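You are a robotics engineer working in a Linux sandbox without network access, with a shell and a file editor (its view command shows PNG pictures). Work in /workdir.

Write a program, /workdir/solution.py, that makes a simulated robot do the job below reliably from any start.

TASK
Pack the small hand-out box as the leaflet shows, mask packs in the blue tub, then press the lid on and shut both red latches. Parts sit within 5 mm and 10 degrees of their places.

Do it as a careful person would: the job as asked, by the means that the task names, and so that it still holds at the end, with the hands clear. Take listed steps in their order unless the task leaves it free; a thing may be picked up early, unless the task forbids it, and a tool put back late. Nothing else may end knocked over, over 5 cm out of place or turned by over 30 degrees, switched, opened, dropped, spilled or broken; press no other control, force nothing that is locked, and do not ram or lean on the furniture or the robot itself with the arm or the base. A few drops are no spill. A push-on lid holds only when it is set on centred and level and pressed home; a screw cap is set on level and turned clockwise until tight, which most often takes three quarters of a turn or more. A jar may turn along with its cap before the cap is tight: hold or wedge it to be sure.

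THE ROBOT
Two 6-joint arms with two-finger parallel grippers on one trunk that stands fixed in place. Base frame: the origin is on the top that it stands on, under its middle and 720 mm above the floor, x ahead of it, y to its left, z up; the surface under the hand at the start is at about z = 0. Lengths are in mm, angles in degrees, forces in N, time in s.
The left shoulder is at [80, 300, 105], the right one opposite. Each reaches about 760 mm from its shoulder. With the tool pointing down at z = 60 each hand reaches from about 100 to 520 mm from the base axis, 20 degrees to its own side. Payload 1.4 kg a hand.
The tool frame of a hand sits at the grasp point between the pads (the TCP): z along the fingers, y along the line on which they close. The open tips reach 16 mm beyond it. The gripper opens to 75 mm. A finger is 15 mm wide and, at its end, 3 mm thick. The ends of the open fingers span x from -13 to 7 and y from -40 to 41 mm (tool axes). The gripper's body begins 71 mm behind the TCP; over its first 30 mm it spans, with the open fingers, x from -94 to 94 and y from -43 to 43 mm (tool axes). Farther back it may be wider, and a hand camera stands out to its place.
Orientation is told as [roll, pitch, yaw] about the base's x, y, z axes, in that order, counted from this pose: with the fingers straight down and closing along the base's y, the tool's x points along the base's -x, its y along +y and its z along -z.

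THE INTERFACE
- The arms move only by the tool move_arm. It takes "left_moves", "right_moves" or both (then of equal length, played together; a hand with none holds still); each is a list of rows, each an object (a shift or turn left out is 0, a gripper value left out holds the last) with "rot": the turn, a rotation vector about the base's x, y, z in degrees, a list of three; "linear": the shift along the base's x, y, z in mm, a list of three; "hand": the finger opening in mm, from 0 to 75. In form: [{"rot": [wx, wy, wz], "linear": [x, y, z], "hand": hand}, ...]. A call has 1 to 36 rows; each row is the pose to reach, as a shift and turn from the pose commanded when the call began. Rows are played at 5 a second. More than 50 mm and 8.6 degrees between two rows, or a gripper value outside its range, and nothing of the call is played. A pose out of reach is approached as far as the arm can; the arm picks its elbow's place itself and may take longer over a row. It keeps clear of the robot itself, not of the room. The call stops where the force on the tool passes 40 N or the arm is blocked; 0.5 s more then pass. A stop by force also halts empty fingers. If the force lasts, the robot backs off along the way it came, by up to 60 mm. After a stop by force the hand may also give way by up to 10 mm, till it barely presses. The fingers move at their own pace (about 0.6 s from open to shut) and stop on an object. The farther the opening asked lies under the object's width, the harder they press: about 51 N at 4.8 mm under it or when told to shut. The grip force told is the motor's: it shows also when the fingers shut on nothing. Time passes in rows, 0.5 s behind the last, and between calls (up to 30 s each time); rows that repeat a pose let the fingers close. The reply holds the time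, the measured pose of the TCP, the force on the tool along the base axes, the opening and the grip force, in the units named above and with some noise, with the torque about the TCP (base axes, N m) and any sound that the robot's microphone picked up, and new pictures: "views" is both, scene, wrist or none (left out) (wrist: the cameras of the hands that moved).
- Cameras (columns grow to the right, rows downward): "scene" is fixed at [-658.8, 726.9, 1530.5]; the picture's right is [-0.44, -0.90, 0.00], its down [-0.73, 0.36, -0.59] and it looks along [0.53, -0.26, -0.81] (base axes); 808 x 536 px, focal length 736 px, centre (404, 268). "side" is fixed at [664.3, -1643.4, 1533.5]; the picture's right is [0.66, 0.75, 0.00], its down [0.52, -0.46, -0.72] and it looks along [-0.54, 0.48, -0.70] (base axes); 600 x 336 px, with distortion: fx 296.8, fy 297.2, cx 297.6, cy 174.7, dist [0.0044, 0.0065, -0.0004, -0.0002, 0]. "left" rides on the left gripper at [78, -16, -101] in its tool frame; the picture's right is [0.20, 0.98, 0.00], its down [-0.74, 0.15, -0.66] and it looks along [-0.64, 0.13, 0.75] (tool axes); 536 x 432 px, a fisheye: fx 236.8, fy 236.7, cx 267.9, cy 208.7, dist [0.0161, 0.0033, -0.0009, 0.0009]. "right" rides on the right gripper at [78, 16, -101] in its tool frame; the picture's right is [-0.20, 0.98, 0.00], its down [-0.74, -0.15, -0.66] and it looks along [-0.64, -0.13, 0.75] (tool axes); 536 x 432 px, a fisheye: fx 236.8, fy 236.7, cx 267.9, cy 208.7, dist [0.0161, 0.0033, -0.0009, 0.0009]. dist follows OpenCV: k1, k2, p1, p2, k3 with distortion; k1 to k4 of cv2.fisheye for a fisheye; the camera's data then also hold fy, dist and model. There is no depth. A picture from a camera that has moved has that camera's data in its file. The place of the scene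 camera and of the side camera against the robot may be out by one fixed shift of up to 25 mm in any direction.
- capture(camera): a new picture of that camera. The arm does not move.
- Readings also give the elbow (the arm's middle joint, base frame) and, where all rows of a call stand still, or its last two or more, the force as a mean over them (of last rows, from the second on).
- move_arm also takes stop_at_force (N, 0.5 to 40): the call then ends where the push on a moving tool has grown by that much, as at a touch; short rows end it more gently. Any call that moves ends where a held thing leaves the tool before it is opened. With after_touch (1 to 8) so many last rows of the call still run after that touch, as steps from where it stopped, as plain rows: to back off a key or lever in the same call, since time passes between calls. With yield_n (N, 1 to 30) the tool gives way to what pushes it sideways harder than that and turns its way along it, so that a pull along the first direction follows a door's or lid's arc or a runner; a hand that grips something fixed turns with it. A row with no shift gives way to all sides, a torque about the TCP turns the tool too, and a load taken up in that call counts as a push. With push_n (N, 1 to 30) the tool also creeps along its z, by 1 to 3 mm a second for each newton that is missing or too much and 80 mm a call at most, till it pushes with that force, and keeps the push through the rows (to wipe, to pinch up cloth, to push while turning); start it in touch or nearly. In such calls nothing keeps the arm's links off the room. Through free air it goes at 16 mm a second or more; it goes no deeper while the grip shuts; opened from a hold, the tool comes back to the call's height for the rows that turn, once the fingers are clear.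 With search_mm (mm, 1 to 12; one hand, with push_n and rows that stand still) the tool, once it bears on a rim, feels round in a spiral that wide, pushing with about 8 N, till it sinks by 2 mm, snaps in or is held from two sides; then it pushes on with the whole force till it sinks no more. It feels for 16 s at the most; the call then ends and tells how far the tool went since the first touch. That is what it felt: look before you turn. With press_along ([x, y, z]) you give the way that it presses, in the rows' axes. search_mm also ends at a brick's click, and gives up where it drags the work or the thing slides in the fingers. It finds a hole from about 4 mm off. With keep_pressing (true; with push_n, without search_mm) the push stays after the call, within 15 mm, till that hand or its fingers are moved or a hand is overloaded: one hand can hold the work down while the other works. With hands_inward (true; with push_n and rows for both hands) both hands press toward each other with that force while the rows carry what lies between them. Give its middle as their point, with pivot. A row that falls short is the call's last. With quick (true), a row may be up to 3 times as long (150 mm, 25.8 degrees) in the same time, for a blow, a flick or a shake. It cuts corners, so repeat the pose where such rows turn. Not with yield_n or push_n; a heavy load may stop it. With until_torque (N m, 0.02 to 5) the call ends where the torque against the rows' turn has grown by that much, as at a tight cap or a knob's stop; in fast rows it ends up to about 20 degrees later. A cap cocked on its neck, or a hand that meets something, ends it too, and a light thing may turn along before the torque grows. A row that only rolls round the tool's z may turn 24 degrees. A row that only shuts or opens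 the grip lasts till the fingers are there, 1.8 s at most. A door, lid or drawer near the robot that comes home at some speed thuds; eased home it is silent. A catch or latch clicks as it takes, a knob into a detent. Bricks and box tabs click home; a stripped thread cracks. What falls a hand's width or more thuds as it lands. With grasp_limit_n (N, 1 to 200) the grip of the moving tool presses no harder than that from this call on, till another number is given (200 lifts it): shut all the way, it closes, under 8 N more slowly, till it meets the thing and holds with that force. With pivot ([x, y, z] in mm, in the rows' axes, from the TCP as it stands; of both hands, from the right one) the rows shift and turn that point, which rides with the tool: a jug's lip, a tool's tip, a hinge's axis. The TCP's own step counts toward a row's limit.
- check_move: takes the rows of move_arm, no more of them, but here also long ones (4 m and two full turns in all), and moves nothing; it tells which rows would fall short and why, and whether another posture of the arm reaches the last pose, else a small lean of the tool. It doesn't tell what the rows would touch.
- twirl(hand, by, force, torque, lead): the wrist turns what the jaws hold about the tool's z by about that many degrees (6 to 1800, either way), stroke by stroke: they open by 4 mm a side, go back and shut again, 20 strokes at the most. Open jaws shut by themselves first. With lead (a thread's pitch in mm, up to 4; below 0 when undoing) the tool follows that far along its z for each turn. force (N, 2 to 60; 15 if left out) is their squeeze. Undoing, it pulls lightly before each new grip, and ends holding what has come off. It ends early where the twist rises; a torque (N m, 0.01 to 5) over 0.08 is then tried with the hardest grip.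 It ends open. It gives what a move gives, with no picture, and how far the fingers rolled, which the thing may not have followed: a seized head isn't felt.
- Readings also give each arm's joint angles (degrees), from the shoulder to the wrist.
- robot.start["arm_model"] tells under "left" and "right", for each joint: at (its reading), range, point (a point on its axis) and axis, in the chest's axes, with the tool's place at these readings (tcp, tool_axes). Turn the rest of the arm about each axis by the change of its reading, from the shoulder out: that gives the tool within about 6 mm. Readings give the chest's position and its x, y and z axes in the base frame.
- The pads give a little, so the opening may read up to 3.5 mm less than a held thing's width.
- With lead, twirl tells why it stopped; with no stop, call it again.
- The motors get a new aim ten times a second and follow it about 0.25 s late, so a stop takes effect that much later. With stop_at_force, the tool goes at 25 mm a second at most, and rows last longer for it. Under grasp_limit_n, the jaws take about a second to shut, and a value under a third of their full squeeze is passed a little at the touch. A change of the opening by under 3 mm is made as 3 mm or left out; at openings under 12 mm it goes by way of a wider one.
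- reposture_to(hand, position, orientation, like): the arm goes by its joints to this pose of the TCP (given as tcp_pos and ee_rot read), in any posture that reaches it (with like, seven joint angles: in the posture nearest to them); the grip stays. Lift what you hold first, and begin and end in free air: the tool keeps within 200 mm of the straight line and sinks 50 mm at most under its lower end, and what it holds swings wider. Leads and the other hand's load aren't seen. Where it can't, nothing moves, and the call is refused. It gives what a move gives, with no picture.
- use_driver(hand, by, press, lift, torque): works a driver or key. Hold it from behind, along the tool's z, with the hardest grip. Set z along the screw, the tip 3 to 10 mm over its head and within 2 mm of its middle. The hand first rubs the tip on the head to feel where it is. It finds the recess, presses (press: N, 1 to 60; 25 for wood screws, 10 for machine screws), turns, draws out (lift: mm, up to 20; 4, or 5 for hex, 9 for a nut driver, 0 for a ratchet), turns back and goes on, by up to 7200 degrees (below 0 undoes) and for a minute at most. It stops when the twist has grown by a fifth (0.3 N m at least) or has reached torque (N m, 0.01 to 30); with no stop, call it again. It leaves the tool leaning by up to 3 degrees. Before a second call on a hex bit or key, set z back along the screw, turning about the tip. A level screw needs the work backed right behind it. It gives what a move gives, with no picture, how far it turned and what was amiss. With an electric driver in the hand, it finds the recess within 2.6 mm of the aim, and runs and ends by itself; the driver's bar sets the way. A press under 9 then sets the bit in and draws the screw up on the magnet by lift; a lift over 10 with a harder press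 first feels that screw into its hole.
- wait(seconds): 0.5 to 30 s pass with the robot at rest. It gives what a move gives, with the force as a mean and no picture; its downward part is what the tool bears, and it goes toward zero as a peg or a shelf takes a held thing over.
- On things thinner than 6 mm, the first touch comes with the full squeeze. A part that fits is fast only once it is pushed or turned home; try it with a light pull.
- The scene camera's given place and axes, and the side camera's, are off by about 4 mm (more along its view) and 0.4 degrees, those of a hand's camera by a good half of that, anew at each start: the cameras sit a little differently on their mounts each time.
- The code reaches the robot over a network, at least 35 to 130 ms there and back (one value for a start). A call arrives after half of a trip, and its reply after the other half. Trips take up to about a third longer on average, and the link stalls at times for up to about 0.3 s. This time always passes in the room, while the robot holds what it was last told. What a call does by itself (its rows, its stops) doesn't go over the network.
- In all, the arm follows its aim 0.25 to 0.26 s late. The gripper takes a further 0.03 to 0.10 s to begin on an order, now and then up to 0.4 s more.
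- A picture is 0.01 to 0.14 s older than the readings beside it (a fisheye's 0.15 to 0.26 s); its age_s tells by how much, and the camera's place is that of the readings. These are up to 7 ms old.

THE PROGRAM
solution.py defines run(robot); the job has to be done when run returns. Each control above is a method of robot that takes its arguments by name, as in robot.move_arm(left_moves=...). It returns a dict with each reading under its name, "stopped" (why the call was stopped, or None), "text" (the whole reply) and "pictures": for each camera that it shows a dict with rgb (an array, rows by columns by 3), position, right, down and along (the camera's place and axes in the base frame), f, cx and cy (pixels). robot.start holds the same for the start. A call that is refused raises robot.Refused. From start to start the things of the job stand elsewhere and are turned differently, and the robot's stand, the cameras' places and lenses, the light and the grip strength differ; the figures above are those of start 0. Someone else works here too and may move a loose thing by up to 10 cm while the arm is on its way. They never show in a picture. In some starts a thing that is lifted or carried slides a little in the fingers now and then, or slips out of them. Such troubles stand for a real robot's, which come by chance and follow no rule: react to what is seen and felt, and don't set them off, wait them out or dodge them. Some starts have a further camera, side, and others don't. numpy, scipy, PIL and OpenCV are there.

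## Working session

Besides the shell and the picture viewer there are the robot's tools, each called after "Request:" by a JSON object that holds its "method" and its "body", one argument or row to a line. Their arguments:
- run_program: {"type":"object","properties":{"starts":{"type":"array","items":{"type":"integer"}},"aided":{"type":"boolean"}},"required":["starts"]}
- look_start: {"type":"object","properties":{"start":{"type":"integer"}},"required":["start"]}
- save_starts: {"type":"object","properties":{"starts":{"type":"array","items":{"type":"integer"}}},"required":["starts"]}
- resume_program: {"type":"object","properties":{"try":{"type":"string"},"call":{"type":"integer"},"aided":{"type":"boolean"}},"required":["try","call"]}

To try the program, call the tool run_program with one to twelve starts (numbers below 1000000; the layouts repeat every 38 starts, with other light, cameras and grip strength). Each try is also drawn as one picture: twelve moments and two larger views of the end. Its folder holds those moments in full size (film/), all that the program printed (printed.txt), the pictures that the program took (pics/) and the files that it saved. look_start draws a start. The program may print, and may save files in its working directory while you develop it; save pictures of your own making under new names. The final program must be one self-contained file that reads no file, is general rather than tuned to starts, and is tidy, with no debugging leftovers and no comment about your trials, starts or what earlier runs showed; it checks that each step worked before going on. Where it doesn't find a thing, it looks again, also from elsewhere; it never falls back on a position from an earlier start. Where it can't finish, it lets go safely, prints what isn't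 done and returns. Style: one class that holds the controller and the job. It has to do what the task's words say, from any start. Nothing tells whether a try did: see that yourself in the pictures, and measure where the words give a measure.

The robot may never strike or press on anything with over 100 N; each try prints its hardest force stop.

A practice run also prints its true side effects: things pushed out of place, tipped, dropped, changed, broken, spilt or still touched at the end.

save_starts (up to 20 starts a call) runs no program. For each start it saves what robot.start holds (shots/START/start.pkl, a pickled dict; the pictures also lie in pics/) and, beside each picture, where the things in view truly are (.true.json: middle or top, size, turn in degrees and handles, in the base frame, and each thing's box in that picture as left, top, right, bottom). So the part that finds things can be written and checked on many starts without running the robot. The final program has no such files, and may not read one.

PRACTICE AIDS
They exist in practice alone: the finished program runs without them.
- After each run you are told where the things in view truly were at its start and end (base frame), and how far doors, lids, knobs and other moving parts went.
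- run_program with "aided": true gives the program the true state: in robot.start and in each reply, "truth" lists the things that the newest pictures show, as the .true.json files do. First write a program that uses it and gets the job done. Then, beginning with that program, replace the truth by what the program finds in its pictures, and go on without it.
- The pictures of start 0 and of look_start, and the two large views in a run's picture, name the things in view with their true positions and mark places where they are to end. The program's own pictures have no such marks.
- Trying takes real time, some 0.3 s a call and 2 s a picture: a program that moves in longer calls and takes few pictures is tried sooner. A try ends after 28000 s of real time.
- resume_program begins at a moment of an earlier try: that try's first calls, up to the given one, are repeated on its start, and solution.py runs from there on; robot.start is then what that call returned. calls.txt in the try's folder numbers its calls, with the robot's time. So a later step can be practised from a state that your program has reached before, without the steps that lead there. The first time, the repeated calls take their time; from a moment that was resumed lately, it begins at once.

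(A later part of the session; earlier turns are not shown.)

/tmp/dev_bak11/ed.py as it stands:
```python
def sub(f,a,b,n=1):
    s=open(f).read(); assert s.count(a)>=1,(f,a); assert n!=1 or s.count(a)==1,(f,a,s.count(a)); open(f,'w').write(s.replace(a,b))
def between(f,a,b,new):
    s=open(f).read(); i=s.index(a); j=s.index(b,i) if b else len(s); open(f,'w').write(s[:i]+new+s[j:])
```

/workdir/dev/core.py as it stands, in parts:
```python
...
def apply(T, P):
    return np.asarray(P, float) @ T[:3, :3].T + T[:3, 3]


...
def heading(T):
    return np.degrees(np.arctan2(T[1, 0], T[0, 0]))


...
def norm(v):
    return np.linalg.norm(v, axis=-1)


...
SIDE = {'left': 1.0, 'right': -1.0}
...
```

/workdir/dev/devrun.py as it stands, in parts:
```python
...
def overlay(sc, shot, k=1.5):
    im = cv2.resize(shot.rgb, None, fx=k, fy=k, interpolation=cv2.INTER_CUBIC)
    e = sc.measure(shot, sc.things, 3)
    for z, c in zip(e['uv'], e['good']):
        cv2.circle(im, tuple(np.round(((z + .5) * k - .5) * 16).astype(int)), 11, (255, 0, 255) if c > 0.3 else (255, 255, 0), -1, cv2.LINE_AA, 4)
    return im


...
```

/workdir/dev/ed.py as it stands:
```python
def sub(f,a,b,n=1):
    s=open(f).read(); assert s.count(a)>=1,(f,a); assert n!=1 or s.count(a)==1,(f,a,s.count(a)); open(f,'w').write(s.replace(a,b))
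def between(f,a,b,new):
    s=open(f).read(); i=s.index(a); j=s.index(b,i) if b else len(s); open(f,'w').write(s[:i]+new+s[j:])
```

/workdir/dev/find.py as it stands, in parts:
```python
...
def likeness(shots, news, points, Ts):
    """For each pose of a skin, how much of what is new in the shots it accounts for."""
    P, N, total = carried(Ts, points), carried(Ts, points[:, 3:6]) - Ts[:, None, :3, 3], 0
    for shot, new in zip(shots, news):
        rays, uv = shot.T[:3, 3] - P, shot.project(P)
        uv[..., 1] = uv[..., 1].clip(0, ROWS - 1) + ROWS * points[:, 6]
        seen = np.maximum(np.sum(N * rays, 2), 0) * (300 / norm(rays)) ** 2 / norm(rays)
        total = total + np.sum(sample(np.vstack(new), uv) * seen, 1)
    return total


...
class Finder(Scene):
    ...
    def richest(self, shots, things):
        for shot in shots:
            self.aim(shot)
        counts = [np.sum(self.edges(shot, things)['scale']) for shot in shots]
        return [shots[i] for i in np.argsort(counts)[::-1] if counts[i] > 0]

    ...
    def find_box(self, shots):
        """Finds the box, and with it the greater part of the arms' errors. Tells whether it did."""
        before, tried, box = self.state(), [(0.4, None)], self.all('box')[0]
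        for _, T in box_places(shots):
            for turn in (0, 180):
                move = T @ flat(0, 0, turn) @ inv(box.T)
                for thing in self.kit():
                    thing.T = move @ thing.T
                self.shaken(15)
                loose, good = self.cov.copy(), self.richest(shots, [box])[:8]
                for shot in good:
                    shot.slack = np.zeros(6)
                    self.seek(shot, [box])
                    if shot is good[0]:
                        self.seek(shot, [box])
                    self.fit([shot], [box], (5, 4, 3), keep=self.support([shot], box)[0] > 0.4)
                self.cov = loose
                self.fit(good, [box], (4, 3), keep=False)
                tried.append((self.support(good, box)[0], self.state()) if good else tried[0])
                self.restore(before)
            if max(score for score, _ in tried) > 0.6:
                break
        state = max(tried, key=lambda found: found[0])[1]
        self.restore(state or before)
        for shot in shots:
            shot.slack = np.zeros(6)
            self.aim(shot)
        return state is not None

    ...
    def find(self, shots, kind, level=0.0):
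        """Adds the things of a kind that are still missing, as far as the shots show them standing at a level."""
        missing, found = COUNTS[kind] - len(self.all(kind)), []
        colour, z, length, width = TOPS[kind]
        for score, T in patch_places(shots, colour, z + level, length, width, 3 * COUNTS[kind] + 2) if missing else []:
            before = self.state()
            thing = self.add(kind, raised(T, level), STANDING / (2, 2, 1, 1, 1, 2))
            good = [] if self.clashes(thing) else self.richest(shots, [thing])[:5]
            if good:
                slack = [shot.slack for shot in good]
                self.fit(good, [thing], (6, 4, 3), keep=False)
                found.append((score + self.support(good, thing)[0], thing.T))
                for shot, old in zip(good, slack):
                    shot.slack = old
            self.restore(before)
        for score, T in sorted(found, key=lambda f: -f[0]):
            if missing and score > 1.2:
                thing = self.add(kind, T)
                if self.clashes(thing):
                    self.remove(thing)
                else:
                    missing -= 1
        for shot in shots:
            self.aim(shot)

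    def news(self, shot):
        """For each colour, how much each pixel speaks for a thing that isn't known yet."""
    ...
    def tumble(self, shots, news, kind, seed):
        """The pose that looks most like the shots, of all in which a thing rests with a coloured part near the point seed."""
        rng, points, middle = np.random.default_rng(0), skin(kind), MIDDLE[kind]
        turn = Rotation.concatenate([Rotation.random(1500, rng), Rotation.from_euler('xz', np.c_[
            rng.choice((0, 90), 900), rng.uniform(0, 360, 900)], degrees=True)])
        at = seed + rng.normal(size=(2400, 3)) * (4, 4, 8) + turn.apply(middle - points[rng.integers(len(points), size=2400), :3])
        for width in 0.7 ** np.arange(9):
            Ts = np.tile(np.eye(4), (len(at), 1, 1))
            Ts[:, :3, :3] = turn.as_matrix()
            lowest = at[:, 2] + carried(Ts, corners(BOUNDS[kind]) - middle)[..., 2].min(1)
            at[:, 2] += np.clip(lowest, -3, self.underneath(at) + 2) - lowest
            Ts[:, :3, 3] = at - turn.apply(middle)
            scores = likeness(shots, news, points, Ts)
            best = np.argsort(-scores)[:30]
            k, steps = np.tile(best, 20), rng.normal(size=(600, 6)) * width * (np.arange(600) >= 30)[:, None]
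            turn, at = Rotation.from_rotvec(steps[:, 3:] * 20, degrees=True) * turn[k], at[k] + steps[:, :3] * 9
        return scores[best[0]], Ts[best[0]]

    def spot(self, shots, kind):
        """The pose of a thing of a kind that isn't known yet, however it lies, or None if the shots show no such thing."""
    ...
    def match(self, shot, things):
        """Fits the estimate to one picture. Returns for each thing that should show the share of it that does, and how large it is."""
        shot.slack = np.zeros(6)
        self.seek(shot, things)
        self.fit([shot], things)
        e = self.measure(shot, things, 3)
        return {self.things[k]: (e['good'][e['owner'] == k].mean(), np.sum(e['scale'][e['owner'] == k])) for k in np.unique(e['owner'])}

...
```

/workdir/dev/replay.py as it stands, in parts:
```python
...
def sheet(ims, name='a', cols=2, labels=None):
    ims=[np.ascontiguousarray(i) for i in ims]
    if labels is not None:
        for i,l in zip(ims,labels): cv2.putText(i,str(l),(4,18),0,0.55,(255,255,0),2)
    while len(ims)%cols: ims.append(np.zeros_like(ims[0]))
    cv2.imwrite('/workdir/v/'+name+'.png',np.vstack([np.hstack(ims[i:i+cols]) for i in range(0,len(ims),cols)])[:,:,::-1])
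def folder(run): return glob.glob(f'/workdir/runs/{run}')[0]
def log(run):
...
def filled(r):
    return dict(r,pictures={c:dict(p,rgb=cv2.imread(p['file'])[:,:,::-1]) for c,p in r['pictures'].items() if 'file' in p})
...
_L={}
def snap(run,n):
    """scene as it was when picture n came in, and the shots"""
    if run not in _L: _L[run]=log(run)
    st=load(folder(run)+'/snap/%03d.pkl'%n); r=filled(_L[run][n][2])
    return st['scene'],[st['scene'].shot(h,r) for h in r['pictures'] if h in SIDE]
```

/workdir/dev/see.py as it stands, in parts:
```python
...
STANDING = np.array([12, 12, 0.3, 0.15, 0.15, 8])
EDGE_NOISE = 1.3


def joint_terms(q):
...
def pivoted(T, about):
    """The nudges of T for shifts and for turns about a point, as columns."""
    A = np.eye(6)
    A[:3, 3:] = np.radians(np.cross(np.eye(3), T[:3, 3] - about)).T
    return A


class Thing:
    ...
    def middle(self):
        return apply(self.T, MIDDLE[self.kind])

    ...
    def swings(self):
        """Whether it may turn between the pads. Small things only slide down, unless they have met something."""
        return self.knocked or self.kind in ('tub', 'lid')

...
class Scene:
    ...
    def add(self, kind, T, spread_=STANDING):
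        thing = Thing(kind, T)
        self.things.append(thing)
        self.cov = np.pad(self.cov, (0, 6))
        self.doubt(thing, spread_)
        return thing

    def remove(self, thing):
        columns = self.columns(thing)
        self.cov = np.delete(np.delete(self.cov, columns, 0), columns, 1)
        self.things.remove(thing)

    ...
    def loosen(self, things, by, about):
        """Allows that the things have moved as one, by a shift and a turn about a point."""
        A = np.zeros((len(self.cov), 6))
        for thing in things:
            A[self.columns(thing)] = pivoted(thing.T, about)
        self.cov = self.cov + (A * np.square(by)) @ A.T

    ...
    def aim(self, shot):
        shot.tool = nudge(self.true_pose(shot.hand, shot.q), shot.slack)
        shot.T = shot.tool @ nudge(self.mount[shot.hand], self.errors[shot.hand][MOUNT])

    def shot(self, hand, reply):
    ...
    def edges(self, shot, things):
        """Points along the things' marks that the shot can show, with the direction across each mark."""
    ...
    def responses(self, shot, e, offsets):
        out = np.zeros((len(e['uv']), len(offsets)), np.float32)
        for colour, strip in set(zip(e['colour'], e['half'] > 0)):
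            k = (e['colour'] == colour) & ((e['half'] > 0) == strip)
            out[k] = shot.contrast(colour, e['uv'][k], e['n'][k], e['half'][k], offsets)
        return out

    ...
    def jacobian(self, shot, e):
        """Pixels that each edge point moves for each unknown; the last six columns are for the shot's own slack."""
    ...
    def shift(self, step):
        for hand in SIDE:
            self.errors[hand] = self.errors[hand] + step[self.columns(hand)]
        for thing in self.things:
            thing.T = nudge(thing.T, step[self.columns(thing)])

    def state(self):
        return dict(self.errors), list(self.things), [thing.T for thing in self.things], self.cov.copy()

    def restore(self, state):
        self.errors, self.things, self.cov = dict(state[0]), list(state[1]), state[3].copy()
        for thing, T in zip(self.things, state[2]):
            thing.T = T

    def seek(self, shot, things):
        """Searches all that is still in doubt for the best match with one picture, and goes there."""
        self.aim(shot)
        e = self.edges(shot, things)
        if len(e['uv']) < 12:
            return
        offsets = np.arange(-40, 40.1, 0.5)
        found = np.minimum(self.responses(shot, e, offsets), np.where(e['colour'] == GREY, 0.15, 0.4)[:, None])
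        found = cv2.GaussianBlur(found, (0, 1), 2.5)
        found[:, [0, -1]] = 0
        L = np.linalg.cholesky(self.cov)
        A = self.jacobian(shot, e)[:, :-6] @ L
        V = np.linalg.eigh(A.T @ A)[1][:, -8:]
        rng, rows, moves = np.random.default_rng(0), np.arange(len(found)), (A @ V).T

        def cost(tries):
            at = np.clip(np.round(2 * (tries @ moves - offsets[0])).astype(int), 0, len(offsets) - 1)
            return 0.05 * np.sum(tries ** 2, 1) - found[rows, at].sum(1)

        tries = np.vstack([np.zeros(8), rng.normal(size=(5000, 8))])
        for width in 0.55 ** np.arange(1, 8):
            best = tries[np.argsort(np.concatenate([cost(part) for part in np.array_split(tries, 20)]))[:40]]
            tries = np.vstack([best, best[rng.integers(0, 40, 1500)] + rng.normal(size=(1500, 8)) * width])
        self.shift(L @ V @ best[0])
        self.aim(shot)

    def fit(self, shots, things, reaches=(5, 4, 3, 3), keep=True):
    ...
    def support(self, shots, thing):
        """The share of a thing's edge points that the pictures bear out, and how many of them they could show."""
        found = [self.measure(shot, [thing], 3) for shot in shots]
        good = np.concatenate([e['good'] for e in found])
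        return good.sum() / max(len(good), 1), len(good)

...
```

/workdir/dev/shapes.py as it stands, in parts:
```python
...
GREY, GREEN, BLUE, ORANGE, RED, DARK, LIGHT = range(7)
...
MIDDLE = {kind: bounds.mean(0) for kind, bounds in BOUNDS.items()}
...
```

View /workdir/runs/048_start173/film.png

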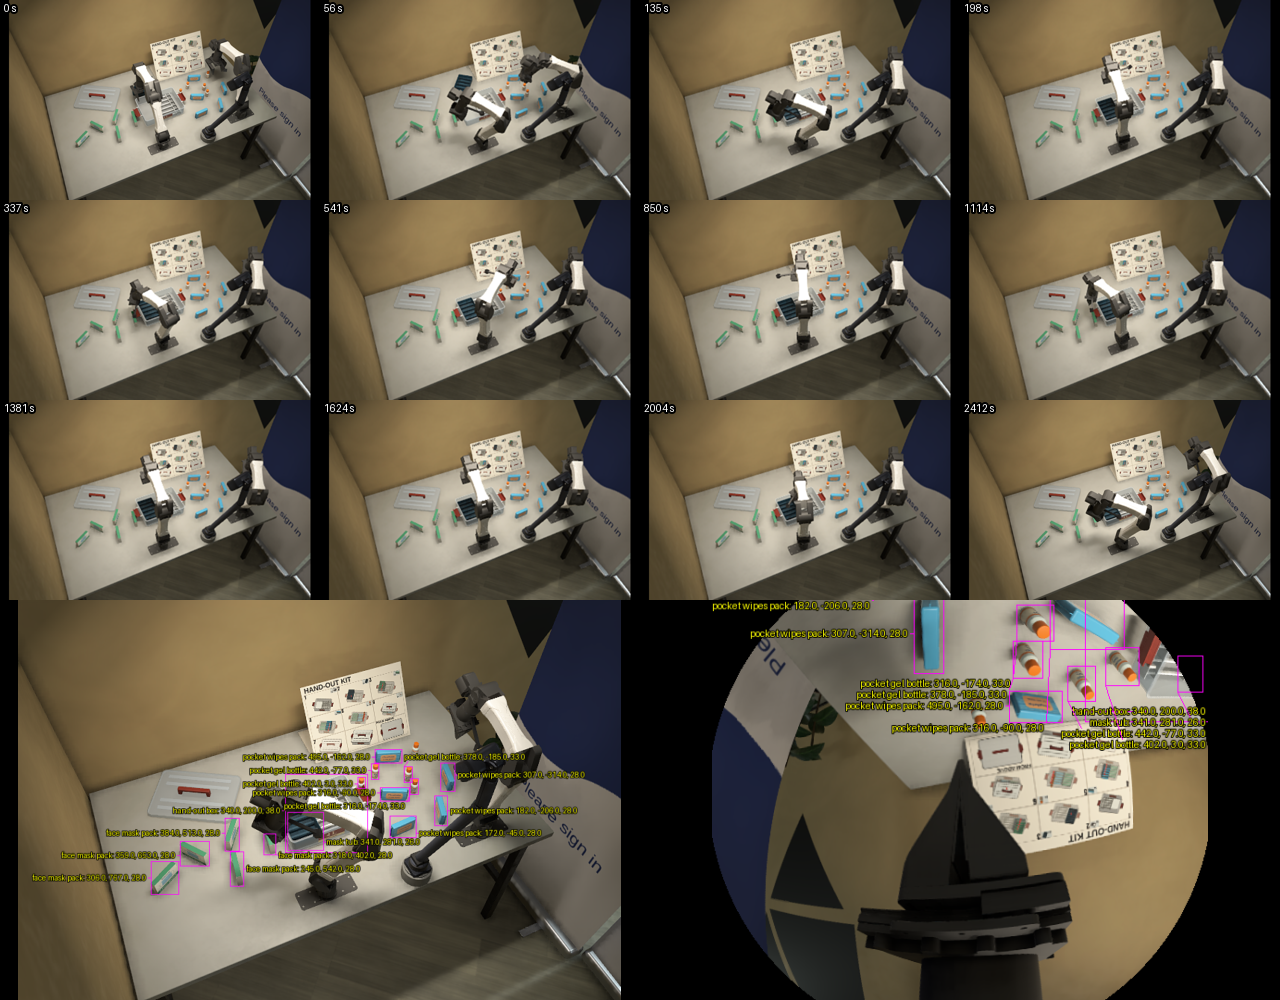

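```bash
cd /workdir/dev; cat devrun.py; cat shapes.py; sed -n 270,314p plan.py
```

```text
from job import *
import pickle, json, os, traceback, time
np.set_printoptions(precision=1, suppress=True, linewidth=200)


def overlay(sc, shot, k=1.5):
    im = cv2.resize(shot.rgb, None, fx=k, fy=k, interpolation=cv2.INTER_CUBIC)
    e = sc.measure(shot, sc.things, 3)
    for z, c in zip(e['uv'], e['good']):
        cv2.circle(im, tuple(np.round(((z + .5) * k - .5) * 16).astype(int)), 11, (255, 0, 255) if c > 0.3 else (255, 255, 0), -1, cv2.LINE_AA, 4)
    return im


class Logged:
    def __init__(self, robot, steps):
        self.robot, self.start, self.Refused, self.calls, self.steps = robot, robot.start, robot.Refused, 0, steps
        self.job, self.began, self.minutes = None, time.time(), json.load(open('/workdir/dev/conf.json')).get('minutes', 26)
        self.drops = json.load(open('/workdir/dev/conf.json')).get('drops', {})
        os.makedirs('ck', exist_ok=True)
        os.makedirs('snap', exist_ok=True)
        os.makedirs('look', exist_ok=True)

    def __getattr__(self, name):
        def call(**kw):
            if time.time() - self.began > 60 * self.minutes:
                raise RuntimeError('out of time')
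            self.inject(kw)
            r = getattr(self.robot, name)(**kw)
            self.calls += 1
            slim = dict(r, pictures={c: {k: v for k, v in p.items() if k != 'rgb'} for c, p in r['pictures'].items()})
            with open('log.pkl', 'ab') as f:
                pickle.dump((self.calls, name, kw, slim), f)
            if r['pictures'] and self.job:
                pickle.dump(dump(dict(self.job.__dict__, robot=None, reply=None)), open('snap/%03d.pkl' % self.calls, 'wb'))
            sound = [l for l in r['text'].split('\n') if not l.startswith(('left', 'right', 'chest', 'head', 't:', 'stopped'))]
            if sound:
                self.write(self.calls, 'TEXT', sound)
            return r
        return call

    def inject(self, kw):
        load = self.job and self.job.load()
        moves = load and load.grip and kw.get(load.holder + '_moves')
        if not moves or len(moves) < 14 or 'stop_at_force' in kw or not self.drops.get(load.kind):
            return
        n, share = self.drops[load.kind][0]
        if sum(t.packed for t in self.job.all(load.kind)) < n or not load.grip.by_top:
            return
        self.drops[load.kind].pop(0)
        share = np.random.default_rng().random() if share is None else share
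        r = int(share * (len(moves) - 7)) + 3
        del moves[r + 4:]
        moves[r]['hand'], moves[r + 2]['hand'] = min(75, load.grip.thickness + 10.0), 0.0
        self.write(self.calls, 'SETBACK injected', load.kind, r)

    def write(self, *what):
        with open('notes.txt', 'a') as f:
            print(*what, file=f)

    def checkpoint(self, job):
        if self.calls > 20 and job.missing()[:1] == [json.load(open('/workdir/dev/conf.json')).get('stop')]:
            raise RuntimeError('stop')
        pickle.dump(dump(dict(job.__dict__, robot=None)), open('ck/%03d.pkl' % self.calls, 'wb'))

    def found(self, job, shots):
        t = job.scene.things[-1]
        truth = [(u['centre'], u['yaw'], u['tilt']) for u in job.reply.get('truth') or [] if norm(u['centre'] - t.middle()) < 25]
        self.write(self.calls, 'FOUND', t.kind, t.middle().round(1), t.T[2, :3].round(2).tolist(), round(heading(t.T)), truth)
        cv2.imwrite('look/f%03d.jpg' % self.calls, np.hstack([overlay(job.scene, s) for s in shots[:3]])[:, :, ::-1])

    def looked(self, job, shot):
        truth, sc = job.reply.get('truth') or [], job.scene
        box = [t for t in truth if 'box' in t['name']]
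        held = job.held(shot.hand)
        if box and held and held.kind != 'lid' and job.all('box'):
            B = job.all('box')[0].T
            Bt = flat(*box[0]['centre'][:2], heading(B) + wrap(box[0]['yaw'] - heading(B), 180))
            T = inv(B) @ sc.place(held, shot)
            mid = apply(T, (0, 0, {'tub': 22, 'bottle': 33}.get(held.kind, 28)))
            t = min(truth, key=lambda t: norm(apply(inv(Bt), t['centre']) - mid))
            self.write('      ERR', held.kind, (mid - apply(inv(Bt), t['centre'])).round(1), round(wrap(heading(B @ T) - t['yaw'], 180), 1), 'tilt', round(np.degrees(np.arccos(min(1, T[2, 2])))), t['tilt'], 'box', gap(B, Bt)[[0, 1, 5]].round(1), 'eye', unit(apply(inv(B), shot.T[:3, 3]) - mid).round(1))
        cv2.imwrite('look/%03d.jpg' % self.calls, overlay(job.scene, shot)[:, :, ::-1])


def dump(state):
    import io
    f = io.BytesIO()
    p = pickle.Pickler(f)
    p.persistent_id = lambda o: o.__name__ if isinstance(o, type) and globals().get(o.__name__) is o and o.__module__ == Packer.__module__ or isinstance(o, type) and o in (Thing, Planner, Grip, Carry, Shot) else None
    p.dump(state)
    return f.getvalue()


def load(path):
    import io
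    u = pickle.Unpickler(io.BytesIO(pickle.load(open(path, 'rb'))))
    u.persistent_load = lambda name: globals()[name]
    state = u.load()
    for t in state['scene'].things:
        t.tries = getattr(t, 'tries', dict.fromkeys(SIDE, 0))
        t.marks, t.solids, t.clear_solids, t.bounds = MARKS[t.kind], SOLIDS[t.kind], CLEAR_SOLIDS.get(t.kind, []), BOUNDS[t.kind]
    state.setdefault('astray', False)
    state.setdefault('reassured', None)
    state.setdefault('hindrances', 0)
    state['scene'].wall = getattr(state['scene'], 'wall', 900)
    if isinstance(state['last_seen'], dict): state['last_seen'] = next(iter(state['last_seen'].values()), None)
    for t in state['scene'].things:
        if t.grip and not hasattr(t.grip, 'up'): t.grip.up, t.grip.by_top = UP, True
    if isinstance(state['parked'], set): state['parked'] = dict.fromkeys(state['parked'], False)
    if state.get('home') is None and state['scene'].all('box'): state['home'] = raised(state['scene'].all('box')[0].T, SEAT)
    return state


def begin(robot, cls=None):
    conf = json.load(open('/workdir/dev/conf.json'))
    robot = Logged(robot, conf.get('steps', 60))
    global ORDER
    ORDER = conf.get('order', ORDER)
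    SQUEEZE.update(conf.get('squeeze', {}))
    job = (cls or Packer).__new__(cls or Packer)
    if robot.start['t'] > 0.5:
        path = '/workdir/runs/%s/ck/%03d.pkl' % tuple(conf['resume'])
        job.__dict__.update(load(path if os.path.exists(path) else path.replace('/ck/', '/snap/')), robot=robot, reply=robot.start)
        robot.calls = conf['resume'][1]
    else:
        job.__init__(robot)
    robot.job = job
    return job


def run(robot):
    try:
        begin(robot).run()
    except Exception as e:
        print('stop' if str(e) == 'stop' else traceback.format_exc())
from core import *

# ---------------------------------------------------------------- shapes

GREY, GREEN, BLUE, ORANGE, RED, DARK, LIGHT = range(7)


def rounded(l, w, r, z, n=4):
    a = np.radians(np.linspace(0, 90, n))
    q = np.c_[l - r + r * np.cos(a), w - r + r * np.sin(a)]
    q = np.vstack([q, q[::-1] * (-1, 1), -q, q[::-1] * (1, -1)])
    return np.c_[q, np.full(len(q), float(z))]


def ring(r, z):
    return rounded(r, r, r, z, 6)


def slab(x0, x1, y0, y1, z0, z1):
    return np.array([[x0, y0, z0], [x1, y1, z1]], float)


def corners(b):
    return np.array([[x, y, z] for x in b[:, 0] for y in b[:, 1] for z in b[:, 2]])


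def pebble(b, r):
    """Points on a block whose edges are rounded."""
    ways = unit(np.indices((2, 2, 2)).reshape(3, -1).T[1:] * 1.0)
    return np.vstack([c + np.sign(c - b.mean(0)) * (ways - 1) * r for c in corners(b)])


# A mark is a colour, a half width, points and, for print on a side, the axes along which that side faces outward.

def outline(colour, *points, facing=None):
    """A convex body that is seen as a patch of one colour."""
    return colour, 0.0, np.vstack(points).astype(float), facing


def line(half, *points, colour=GREY, facing=None):
    """A bright strip along a polyline."""
    return colour, half, np.vstack(points).astype(float), facing


# The lid's height on the box, a latch's hinge as told from the lid, and the latch's plate, lip and tab.
SEAT = 70.2
HINGE = pose((163, 0, -17))
LATCH = [slab(-1.5, 27.7, -35, 35, -1.5, 1.5), slab(25.2, 27.7, -33.3, 33.3, 0, 17.8), slab(24.9, 27.4, -21.6, 21.6, -11.2, 0)]
OPEN_LATCH = np.array([[x, s * y, z] for x, y, z in ((158, 33.8, 59), (184.5, 33.8, 51.7), (190, 29.6, 68.3)) for s in (1, -1)])
# The slots of a row, and the ribs between them.
SLOTS, RIBS = np.arange(-2, 3) * 34.0, np.arange(-2.5, 3) * 34.0
# What the cameras see of each kind, in its own frame.
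MARKS = {
    'box': [line(2.3, rounded(146.7, 105, 13.8, 73.9), (146.7, 91.2, 73.9)),
            *[line(1.5, (x, -92, 28.2), (x, 92, 28.2)) for x in (-20.6, 87.2, 119.3)],
            *[line(3.5, (-12, y, 19.8), (78, y, 19.8)) for y in RIBS],
            *[line(2.5, (95, y, 23.3), (111, y, 23.3)) for y in RIBS],
            *[outline(RED, OPEN_LATCH * (s, 1, 1)) for s in (1, -1)]],
    'tub': [outline(DARK, rounded(55.5, 94.5, 6, 41.9), rounded(52.9, 92.4, 6, 0)),
            *[line(4, (-40, y, 18), (40, y, 18)) for y in RIBS]],
    'mask': [outline(GREEN, rounded(49.6, 8.5, 0.1, 56, 2)),
             *[outline(BLUE, corners(slab(-22.7, 22.7, y, y, 20.2, 41.9)), facing=(0, 1, 0)) for y in (-9, 9)],
             *[outline(GREEN, corners(slab(-48.6, 48.6, y, y, 1.8, 14.5)), facing=(0, 1, 0)) for y in (-9, 9)]],
    'wipes': [outline(BLUE, *[rounded(45.7 - i, 10 - i, 4.5 - i, z, 3) for i, z in ((4, 0), (0, 4), (0, 53.5), (4, 57.5))]),
              *[outline(ORANGE, rounded(30.2, 16.7, 6, y, 3)[:, [0, 2, 1]] + (0, 0, 28.6), facing=(0, 1, 0)) for y in (-10.5, 10.5)]],
    'bottle': [outline(ORANGE, ring(8.7, 50.5), ring(8.7, 65.4)),
               *[line(1.8, ring(13.1, z), (13.1, 0, z), colour=ORANGE, facing=(1, 1, 0)) for z in (9.9, 34)]],
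    'lid': [outline(RED, pebble(slab(-60.5, 60.5, -8.7, 8.7, 26.3, 36), 2.3)),
            *[outline(RED, pebble(slab(s * 49.8, s * 59.9, -8.4, 8.4, 8.2, 29.3), 1)) for s in (1, -1)],
            *[outline(LIGHT, corners(slab(-121.8, 121.8, y - 7.6, y + 7.6, 8, 8))) for y in (-76.6, -40.8, 40.8, 76.6)]],
    'fingers': [(DARK, -1.0, np.array([(5.1, -18.9, -42), (3.5, -6.3, -9), (4.3, -1.9, 16),
                                       (4.3, 1.9, 16), (3.5, 6.3, -9), (5.1, 18.9, -42)]), None)],
}
# The blocks that each kind is made of: those that hide what is behind them, and those that are seen through.
SOLIDS = {
    'box': [slab(-22, -19, -97, 97, 0, 28), slab(85.7, 88.7, -97, 97, 0, 28), slab(117.8, 120.8, -97, 97, 0, 28),
            *[slab(-20, 120, y - 3.5, y + 3.5, 0, 22) for y in RIBS], slab(157, 191, -35, 35, 51, 70), slab(-191, -157, -35, 35, 51, 70),
            *[slab(-149, 149, y, y + 5, 69, 74) for y in (-107, 102)], *[slab(x, x + 5, -107, 107, 69, 74) for x in (-149, 144)]],
    'tub': [slab(-56, -52, -95, 95, 0, 44), slab(52, 56, -95, 95, 0, 44), slab(-56, 56, -95, -91, 0, 44), slab(-56, 56, 91, 95, 0, 44),
            *[slab(-53, 53, y - 4.5, y + 4.5, 0, 19) for y in RIBS]],
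    'mask': [slab(-50, 50, -9, 9, 0, 56)],
    'wipes': [slab(-44.5, 44.5, -10.5, 10.5, 0, 56), slab(-50, 50, -0.7, 0.7, 0, 56)],
    'bottle': [slab(-12, 12, -12, 12, 0, 45), slab(-8.5, 8.5, -8.5, 8.5, 45, 66)],
    'lid': [slab(-59, 59, -7.5, 7.5, 27, 35), slab(-59, -51, -7.5, 7.5, 8, 27), slab(51, 59, -7.5, 7.5, 8, 27)],
    'fingers': [slab(0, 0, 0, 0, 0, 0)],
}
CLEAR_SOLIDS = {
    'box': [slab(-150, -141, -107, 107, 0, 75), slab(141, 150, -107, 107, 0, 75),
            slab(-150, 150, -107, -99, 0, 75), slab(-150, 150, 99, 107, 0, 75)],
    'lid': [slab(-153, 153, -111, 111, 0, 7)],
}
BOUNDS = {kind: np.array([np.min(SOLIDS[kind] + CLEAR_SOLIDS.get(kind, []), (0, 1)), np.max(SOLIDS[kind] + CLEAR_SOLIDS.get(kind, []), (0, 1))])
          for kind in SOLIDS}
BOUNDS['box'] = slab(-150, 150, -107, 107, 0, 75)
MIDDLE = {kind: bounds.mean(0) for kind, bounds in BOUNDS.items()}
# A finger's sections: place along the tool, back edge, thickness.
FINGER = ((16.5, -10, 2.8), (-9, -31, 7), (-38, -65, 18), (-54, -94, 24))


def finger(width, side, part):
    """Corners of one of the three convex pieces of a finger, in tool axes."""
    return np.array([[x, side * (width / 2 + y), z] for z, back, thick in FINGER[part:part + 2]
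                     for x in (7.5, back) for y in (0, thick)])


def limbs(hand, tool):
    """The parts of an arm with its tool at a pose, each as a pose and blocks."""
    q = ik(hand, tool)
    points, R = chain(hand, q)[0], rz(-SIDE[hand] * q[0])
    return [(pose(points[1], R @ ry(q[1])), [slab(-45, 45, -50, 50, -45, 305)]),
            (pose(points[2], R @ ry(q[1] + q[2] - 90)), [slab(-40, 285, -45, 45, -20, 100)]),
            (tool, [slab(-32, 10, -38, 38, -20, 2), slab(-70, 10, -50, 50, -60, -20),
                    slab(-100, 100, -50, 50, -130, -60), slab(-95, 5, -50, 50, -260, -130)])]
        shape, Ts = Ts.shape[:-2], Ts.reshape(-1, 4, 4)
        q = self.readings(hand, Ts)
        slack = np.minimum(margin(q), margin(self.readings(hand, raised(Ts, straight))))
        cost, points = np.full(len(Ts), np.inf), hand_points(width)
        at_mast = (q[:, 0] > 79) & (q[:, 1] > -15)
        possible = np.flatnonzero((slack > 2.5) & (np.abs(q[:, 0]) < 112) & ~at_mast)
        for k in np.array_split(possible, 1 + len(possible) // 1000) if len(possible) else []:
            clear = room.clearance(Ts[k], points)
            cost[k] = np.where(clear > 1.2, 6 / clear.clip(1) + 4 / (slack[k] - 1) + (np.maximum(55 - q[k, 2], 0) / 20) ** 2
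                               + (q[k, 5] / 130) ** 4 + self.trespass(Ts[k], points) / 15 + shoulder_depth(hand, Ts[k], points) / 3, np.inf)
        return cost.reshape(shape)

    def can_visit(self, hand, load, Ts):
        """Whether the arm reaches the tool poses with the hand clear of all but its load."""
        Ts = np.array(Ts)
        clear = Room(self.standing()).clearance(Ts, hand_points(load.grip.thickness))
        return margin(self.readings(hand, Ts)).min() > 0 and clear.min() > -1

    def viewpoints(self, at):
        """A hand, and three poses from which its camera has a free view of a point, from near by and from different sides."""
        found = []
        for hand, Ts in STATIONS.items():
            eyes = Ts @ self.mount[hand]
            rays = at - eyes[:, :3, 3]
            right, down, along = np.einsum('nij,ni->jn', eyes[:, :3, :3], rays)
            aside, below = np.degrees(np.arctan2((right, down), along))
            hidden = np.any([behind(at, eyes[:, :3, 3], T, solids, 0).any(1) for solids, T in self.standing() + [SHOULDERS]], 0)
            cost = (self.visit_costs(hand, Ts, Room([LAYER]), 0, 0) + 8 * ramp(-SIDE[hand] * Ts[:, 1, 3], 40, 160) + 5 * hidden
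                    + (norm(rays) / 170) ** 2 + (aside / 28) ** 2 + ((below + 24) / 14) ** 2)
            total, views = 0, []
            for _ in range(3):
                k = np.argmin(cost)
                total, views = total + cost[k], views + [Ts[k]]
                cost = cost + 8 * ramp(unit(rays) @ unit(rays[k]), 0.72, 0.95)
            found.append((total, hand, views))
        return min(found, key=lambda f: f[0])[1:]

    def in_box(self, thing):
        box = self.kit()[0]
        return thing is not box and np.all(np.abs(apply(inv(box.T), thing.middle()))[:2] < box.bounds[1, :2])

    def opening(self, thing, grip, lean):
        """How wide the fingers go to take a thing; less wide in the crowded box."""
        return grip.opening(lean, RELEASE + 0.5 if self.in_box(thing) and thing.middle()[2] < 55 else OPEN)
```

```bash
cd /workdir; grep -l "SLIPPED" runs/*/notes.txt | while read f; do echo -n "$(basename $(dirname $f)): "; grep SLIPPED $f | awk '{printf "%s %s %s %s| ", $4,$5,$6,$7}'; echo; done | cut -c1-200
```

```text
020_start9: tub [186.3 547.1 128.8]| 
027_start42: wipes [ 486.7 -333.6| wipes [377. -29.5 151.1]| 
028_start42: wipes [387.6 -36.7 150.2]| 
029_start51: wipes [466. 78.5 160.1]| 
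030_start57: mask [234.6 219.3 113.5]| wipes [296.1 91.9 102.9]| 
030_start58: mask [363.9 264.3 114.| wipes [274.8 110.1 156.5]| bottle [303.5 84.7 156.| bottle [326.6 7.2 156.| 
030_start59: mask [371.8 278.3 118.8]| wipes [376.7 175.1 107.2]| 
033_start71: wipes [ 420.6 -298.5| lid [510.1 509.1 139.3]| 
035_start117: wipes [ 416.4 -551.4| 
036_start122: wipes [502.2 -55.6 147.5]| 
036_start123: wipes [ 319.6 -355.4| 
036_start127: mask [226.5 432.1 140.1]| 
038_start132: mask [350.6 85.2 182.8]| wipes [ 386.1 -332.5| wipes [ 253.5 -311.7| wipes [ 436.1 -267.1| 
038_start136: wipes [ 432. -291.6| 
040_start148: wipes [ 490.3 -222.| 
041_start266: tub [236.5 183.1 135.5]| 
047_start367: wipes [ 400.8 -287.1| 
048_start173: tub [269.8 225.9 137.| 
048_start175: wipes [ 380.2 -257.| 
048_start176: wipes [ 348. -191.3| 
```

```bash
cd /workdir/dev; cat > t80.py <<'E'
from replay import *
import replay,time,re
def cases(run,limit=99):
    L=log(run); replay._L[run]=L; looks=[]; far=[]
    for l in open(folder(run)+'/notes.txt'):
        w=l.split()
        if len(w)>2 and w[2]=='look': looks.append(int(w[0]))
        if len(w)>3 and w[2]=='SLIPPED': far=[]; looks=[]
        if len(w)>3 and w[2]=='spot':
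            if w[3]=='close': yield 'close',w[4],looks[-3:]; looks=[]
            else:
                far+=looks; looks=[]; yield 'far',w[3],far[-4:]
def shots_of(run,ns):
    sc,_=snap(run,ns[-1]); L=replay._L[run]
    return sc,[sc.shot(h,r) for r in [filled(L[n][2]) for n in ns] for h in r['pictures'] if h in SIDE]
if __name__=='__main__':
    run=sys.argv[1]; ims=[]
    for i,(what,kind,ns) in enumerate(cases(run)):
        if i>=int(sys.argv[2]): break
        sc,shots=shots_of(run,ns); t0=time.process_time()
        T=sc.spot(shots,kind)
        print(what,ns,[(round(float(f[2]),2),round(f[3])) for f in sc.found],None if T is None else (apply(T,MIDDLE[kind]),round(heading(T)),round(np.degrees(np.arccos(T[2,2])))),round(time.process_time()-t0,1))
        if i==2:
            if T is not None: sc.add(kind,T)
            sheet([overlay(sc,s,1.2) for s in shots]+[cv2.resize(np.dstack([(sc.news(s)[DARK]*200+50).astype(np.uint8)]*3),None,fx=1.2,fy=1.2) for s in shots],cols=3)
E
cat > e1.py <<'E'
from ed import *
sub('find.py',"* (300 / norm(rays)) ** 2 / norm(rays)","* (300 / np.maximum(norm(rays), 110)) ** 2 / norm(rays)")
E
PYTHONPATH=. python3 e1.py; python3 t80.py 048_start173 16
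```

```text
far [30, 32] [(0.19, 18951), (0.2, 17494), (0.35, 14614), (0.37, 14173)] None 3.4
far [30, 32, 34] [(0.11, 26668), (0.12, 26624), (0.29, 24072), (0.19, 26298)] None 4.2
close [35, 36, 38] [(0.23, 48783), (0.21, 48376), (0.21, 49221), (0.25, 49208)] None 4.6
far [30, 32, 34, 39] [(0.54, 28331), (0.43, 29023), (0.42, 29293), (0.33, 28592)] (array([342.1, 280.4,  41.9]), 90, 10) 5.8
close [40, 41, 42] [(0.21, 53242), (0.22, 50108), (0.23, 53034), (0.36, 50136)] None 4.3
far [32, 34, 39, 44] [(0.49, 22443), (0.32, 22589), (0.36, 22563), (0.73, 22676)] (array([340.1, 281.8,  36.3]), -90, 167) 6.0
close [45, 46, 47] [(0.27, 53361), (0.33, 51239), (0.22, 53889), (0.39, 50634)] None 4.5
far [34, 39, 44, 48] [(0.28, 30576), (0.22, 30611), (0.17, 30279), (0.39, 30616)] None 5.6
far [39, 44, 48, 49] [(0.54, 24047), (0.5, 24048), (0.48, 23360), (0.67, 24107)] (array([342.9, 280.8,  36.8]), 90, 168) 5.7
close [50, 51, 52] [(0.16, 50503), (0.24, 50318), (0.23, 50535), (0.28, 49876)] None 4.6
far [44, 48, 49, 53] [(0.46, 19360), (0.44, 19527), (0.36, 18945), (0.49, 19510)] None 5.0
far [48, 49, 53, 56] [(0.52, 16511), (0.56, 16702), (0.24, 16923), (0.54, 16596)] (array([329.8, 277.4,  44.4]), 90, 170) 5.3
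close [58, 59, 60] [(0.28, 55641), (0.2, 54668), (0.29, 55983), (0.24, 54870)] None 4.5
far [49, 53, 56, 62] [(0.69, 11285), (0.54, 11335), (0.61, 11273), (0.7, 10592)] (array([343.1, 282.4,  43. ]), 92, 169) 5.2
close [63, 64, 65] [(0.21, 48243), (0.2, 47550), (0.19, 47806), (0.25, 47519)] None 4.4
far [53, 56, 62, 67] [(0.49, 8542), (0.5, 8606), (0.23, 7489), (0.47, 7610)] None 5.4
```

View /workdir/v/a.png

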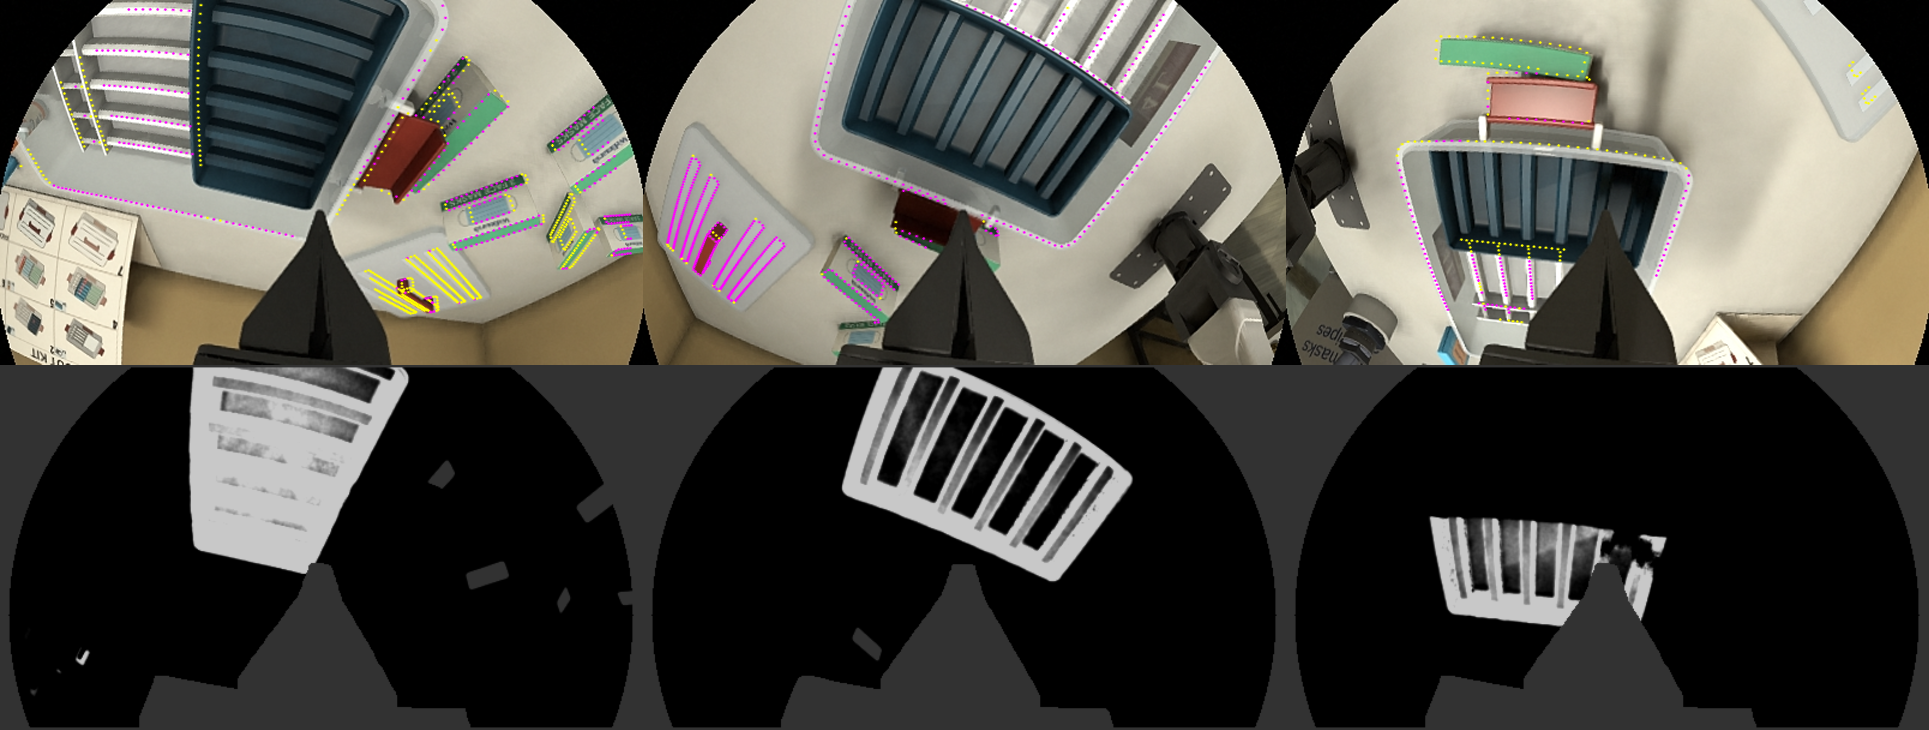

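```bash
cd /workdir/dev; grep -n "seek(" *.py | grep -v "^t[0-9]\|^ex\|^ba"; cat > e1.py <<'E'
from ed import *
between('see.py','    def seek(self, shot, things):','        V = np.linalg.eigh','''    def seek(self, shots, things):
        """Searches all that is still in doubt for the best match with the pictures, and goes there."""
        offsets, found, J = np.arange(-40, 40.1, 0.5), [], []
        for shot in shots:
            self.aim(shot)
            e = self.edges(shot, things)
            found += list(np.minimum(self.responses(shot, e, offsets), np.where(e['colour'] == GREY, 0.15, 0.4)[:, None]))
            J += list(self.jacobian(shot, e)[:, :-6])
        if len(found) < 12:
            return
        found = cv2.GaussianBlur(np.array(found), (0, 1), 2.5)
        found[:, [0, -1]] = 0
        L = np.linalg.cholesky(self.cov)
        A = J @ L
''')
sub('see.py','''        self.shift(L @ V @ best[0])
        self.aim(shot)
''','''        self.shift(L @ V @ best[0])
''')
sub('find.py','self.seek(shot, [box])','self.seek([shot], [box])',2)
sub('find.py','self.seek(shot, things)','self.seek([shot], things)')
sub('find.py','''            scores = likeness(shots, news, points, Ts)
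''','''            scores = likeness(shots, news, points, Ts) * ((kind not in LARGE) | (Ts[:, 2, 2] > 0.4))
''')
sub('find.py','''            thing = self.add(kind, T)
            good = self.richest(shots, [thing])
            self.snap(good, thing, pivoted(T, thing.middle()) * (3, 3, 3, 5, 5, 5))
            share = self.support(good, thing)[0] if len(good) > 1 else 0
            found.append((score * share * (share > 0.5), thing.T))
            self.found.append((strength, seed, share, score, thing.T))  #D
            self.remove(thing)
''','''            before, thing = self.state(), self.add(kind, T, np.full(6, 0.1))
            self.loosen([thing], (7, 7, 10, 8, 8, 6), thing.middle())
            for _ in range(3 * (kind in LARGE)):
                self.seek(shots, [thing])
                self.errors = dict(before[0])
            good = self.richest(shots, [thing])
            self.snap(good, thing, pivoted(thing.T, thing.middle()) * (3, 3, 3, 5, 5, 5))
            share = self.support(good, thing)[0] if len(good) > 1 else 0
            found.append((score * share * (share > 0.5), thing.T))
            self.found.append((strength, seed, share, score, thing.T))  #D
            self.restore(before)
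''')
sub('see.py',"EDGE_NOISE = 1.3\n","EDGE_NOISE = 1.3\nLARGE = ('tub', 'lid')\n")
sub('see.py',"self.kind in ('tub', 'lid')","self.kind in LARGE")
E
PYTHONPATH=. python3 e1.py; python3 t80.py 048_start173 16
```

```text
find.py:146:                    self.seek(shot, [box])
find.py:148:                        self.seek(shot, [box])
find.py:305:        self.seek(shot, things)
see.py:406:    def seek(self, shot, things):
far [30, 32] [(0.25, 17588), (0.48, 13962), (0.93, 14210), (0.92, 14238)] (array([341.5, 280.8,  26.8]), 90, 1) 4.6
far [30, 32, 34] [(0.89, 24022), (0.89, 23925), (0.89, 23922), (0.22, 24446)] (array([341.7, 282.8,  26. ]), 89, 1) 6.6
close [35, 36, 38] [(0.83, 45451), (0.31, 48931), (0.83, 49082), (0.35, 49640)] (array([342.3, 279.4,  28.6]), 89, 0) 6.8
far [30, 32, 34, 39] [(0.88, 28317), (0.89, 28387), (0.88, 28261), (0.88, 28406)] (array([341.3, 281.5,  28.5]), 90, 2) 8.7
close [40, 41, 42] [(0.86, 50236), (0.85, 49869), (0.85, 50127), (0.85, 50110)] (array([341.7, 279.7,  26.6]), 90, 1) 7.0
far [32, 34, 39, 44] [(0.96, 22672), (0.96, 22556), (0.96, 22626), (0.96, 22620)] (array([339.6, 282.2,  27.8]), 90, 1) 8.4
close [45, 46, 47] [(0.92, 50556), (0.92, 49051), (0.92, 50444), (0.92, 50613)] (array([341.5, 279.9,  27.1]), 89, 0) 7.2
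far [34, 39, 44, 48] [(0.91, 30355), (0.91, 30138), (0.92, 30156), (0.91, 30217)] (array([339.2, 281.9,  26.5]), 90, 1) 8.6
far [39, 44, 48, 49] [(0.96, 22967), (0.96, 22808), (0.96, 23209), (0.96, 22907)] (array([341.4, 281.6,  26.8]), 90, 1) 8.6
close [50, 51, 52] [(0.39, 49506), (0.91, 49605), (0.91, 50045), (0.91, 49765)] (array([341.5, 281.7,  28.2]), 90, 1) 7.0
far [44, 48, 49, 53] [(0.97, 19378), (0.97, 19414), (0.97, 19430), (0.97, 19275)] (array([339.9, 280.1,  26.7]), 90, 1) 8.1
far [48, 49, 53, 56] [(0.98, 16599), (0.98, 16670), (0.98, 16524), (0.98, 16595)] (array([340.6, 279.4,  27. ]), 90, 1) 7.6
close [58, 59, 60] [(0.95, 49816), (0.95, 51873), (0.95, 51427), (0.95, 51523)] (array([341.1, 280.2,  27.1]), 90, 0) 7.2
far [49, 53, 56, 62] [(0.99, 10911), (0.98, 10797), (0.99, 10782), (0.99, 10756)] (array([341.4, 279.7,  26.5]), 89, 1) 7.7
close [63, 64, 65] [(0.91, 48340), (0.6, 47206), (0.91, 48238), (0.34, 48166)] (array([341. , 281.4,  27.4]), 90, 1) 7.0
far [53, 56, 62, 67] [(0.97, 7543), (0.97, 7618), (0.97, 7562), (0.97, 7549)] (array([341.2, 278.7,  26.8]), -91, 1) 7.1
```

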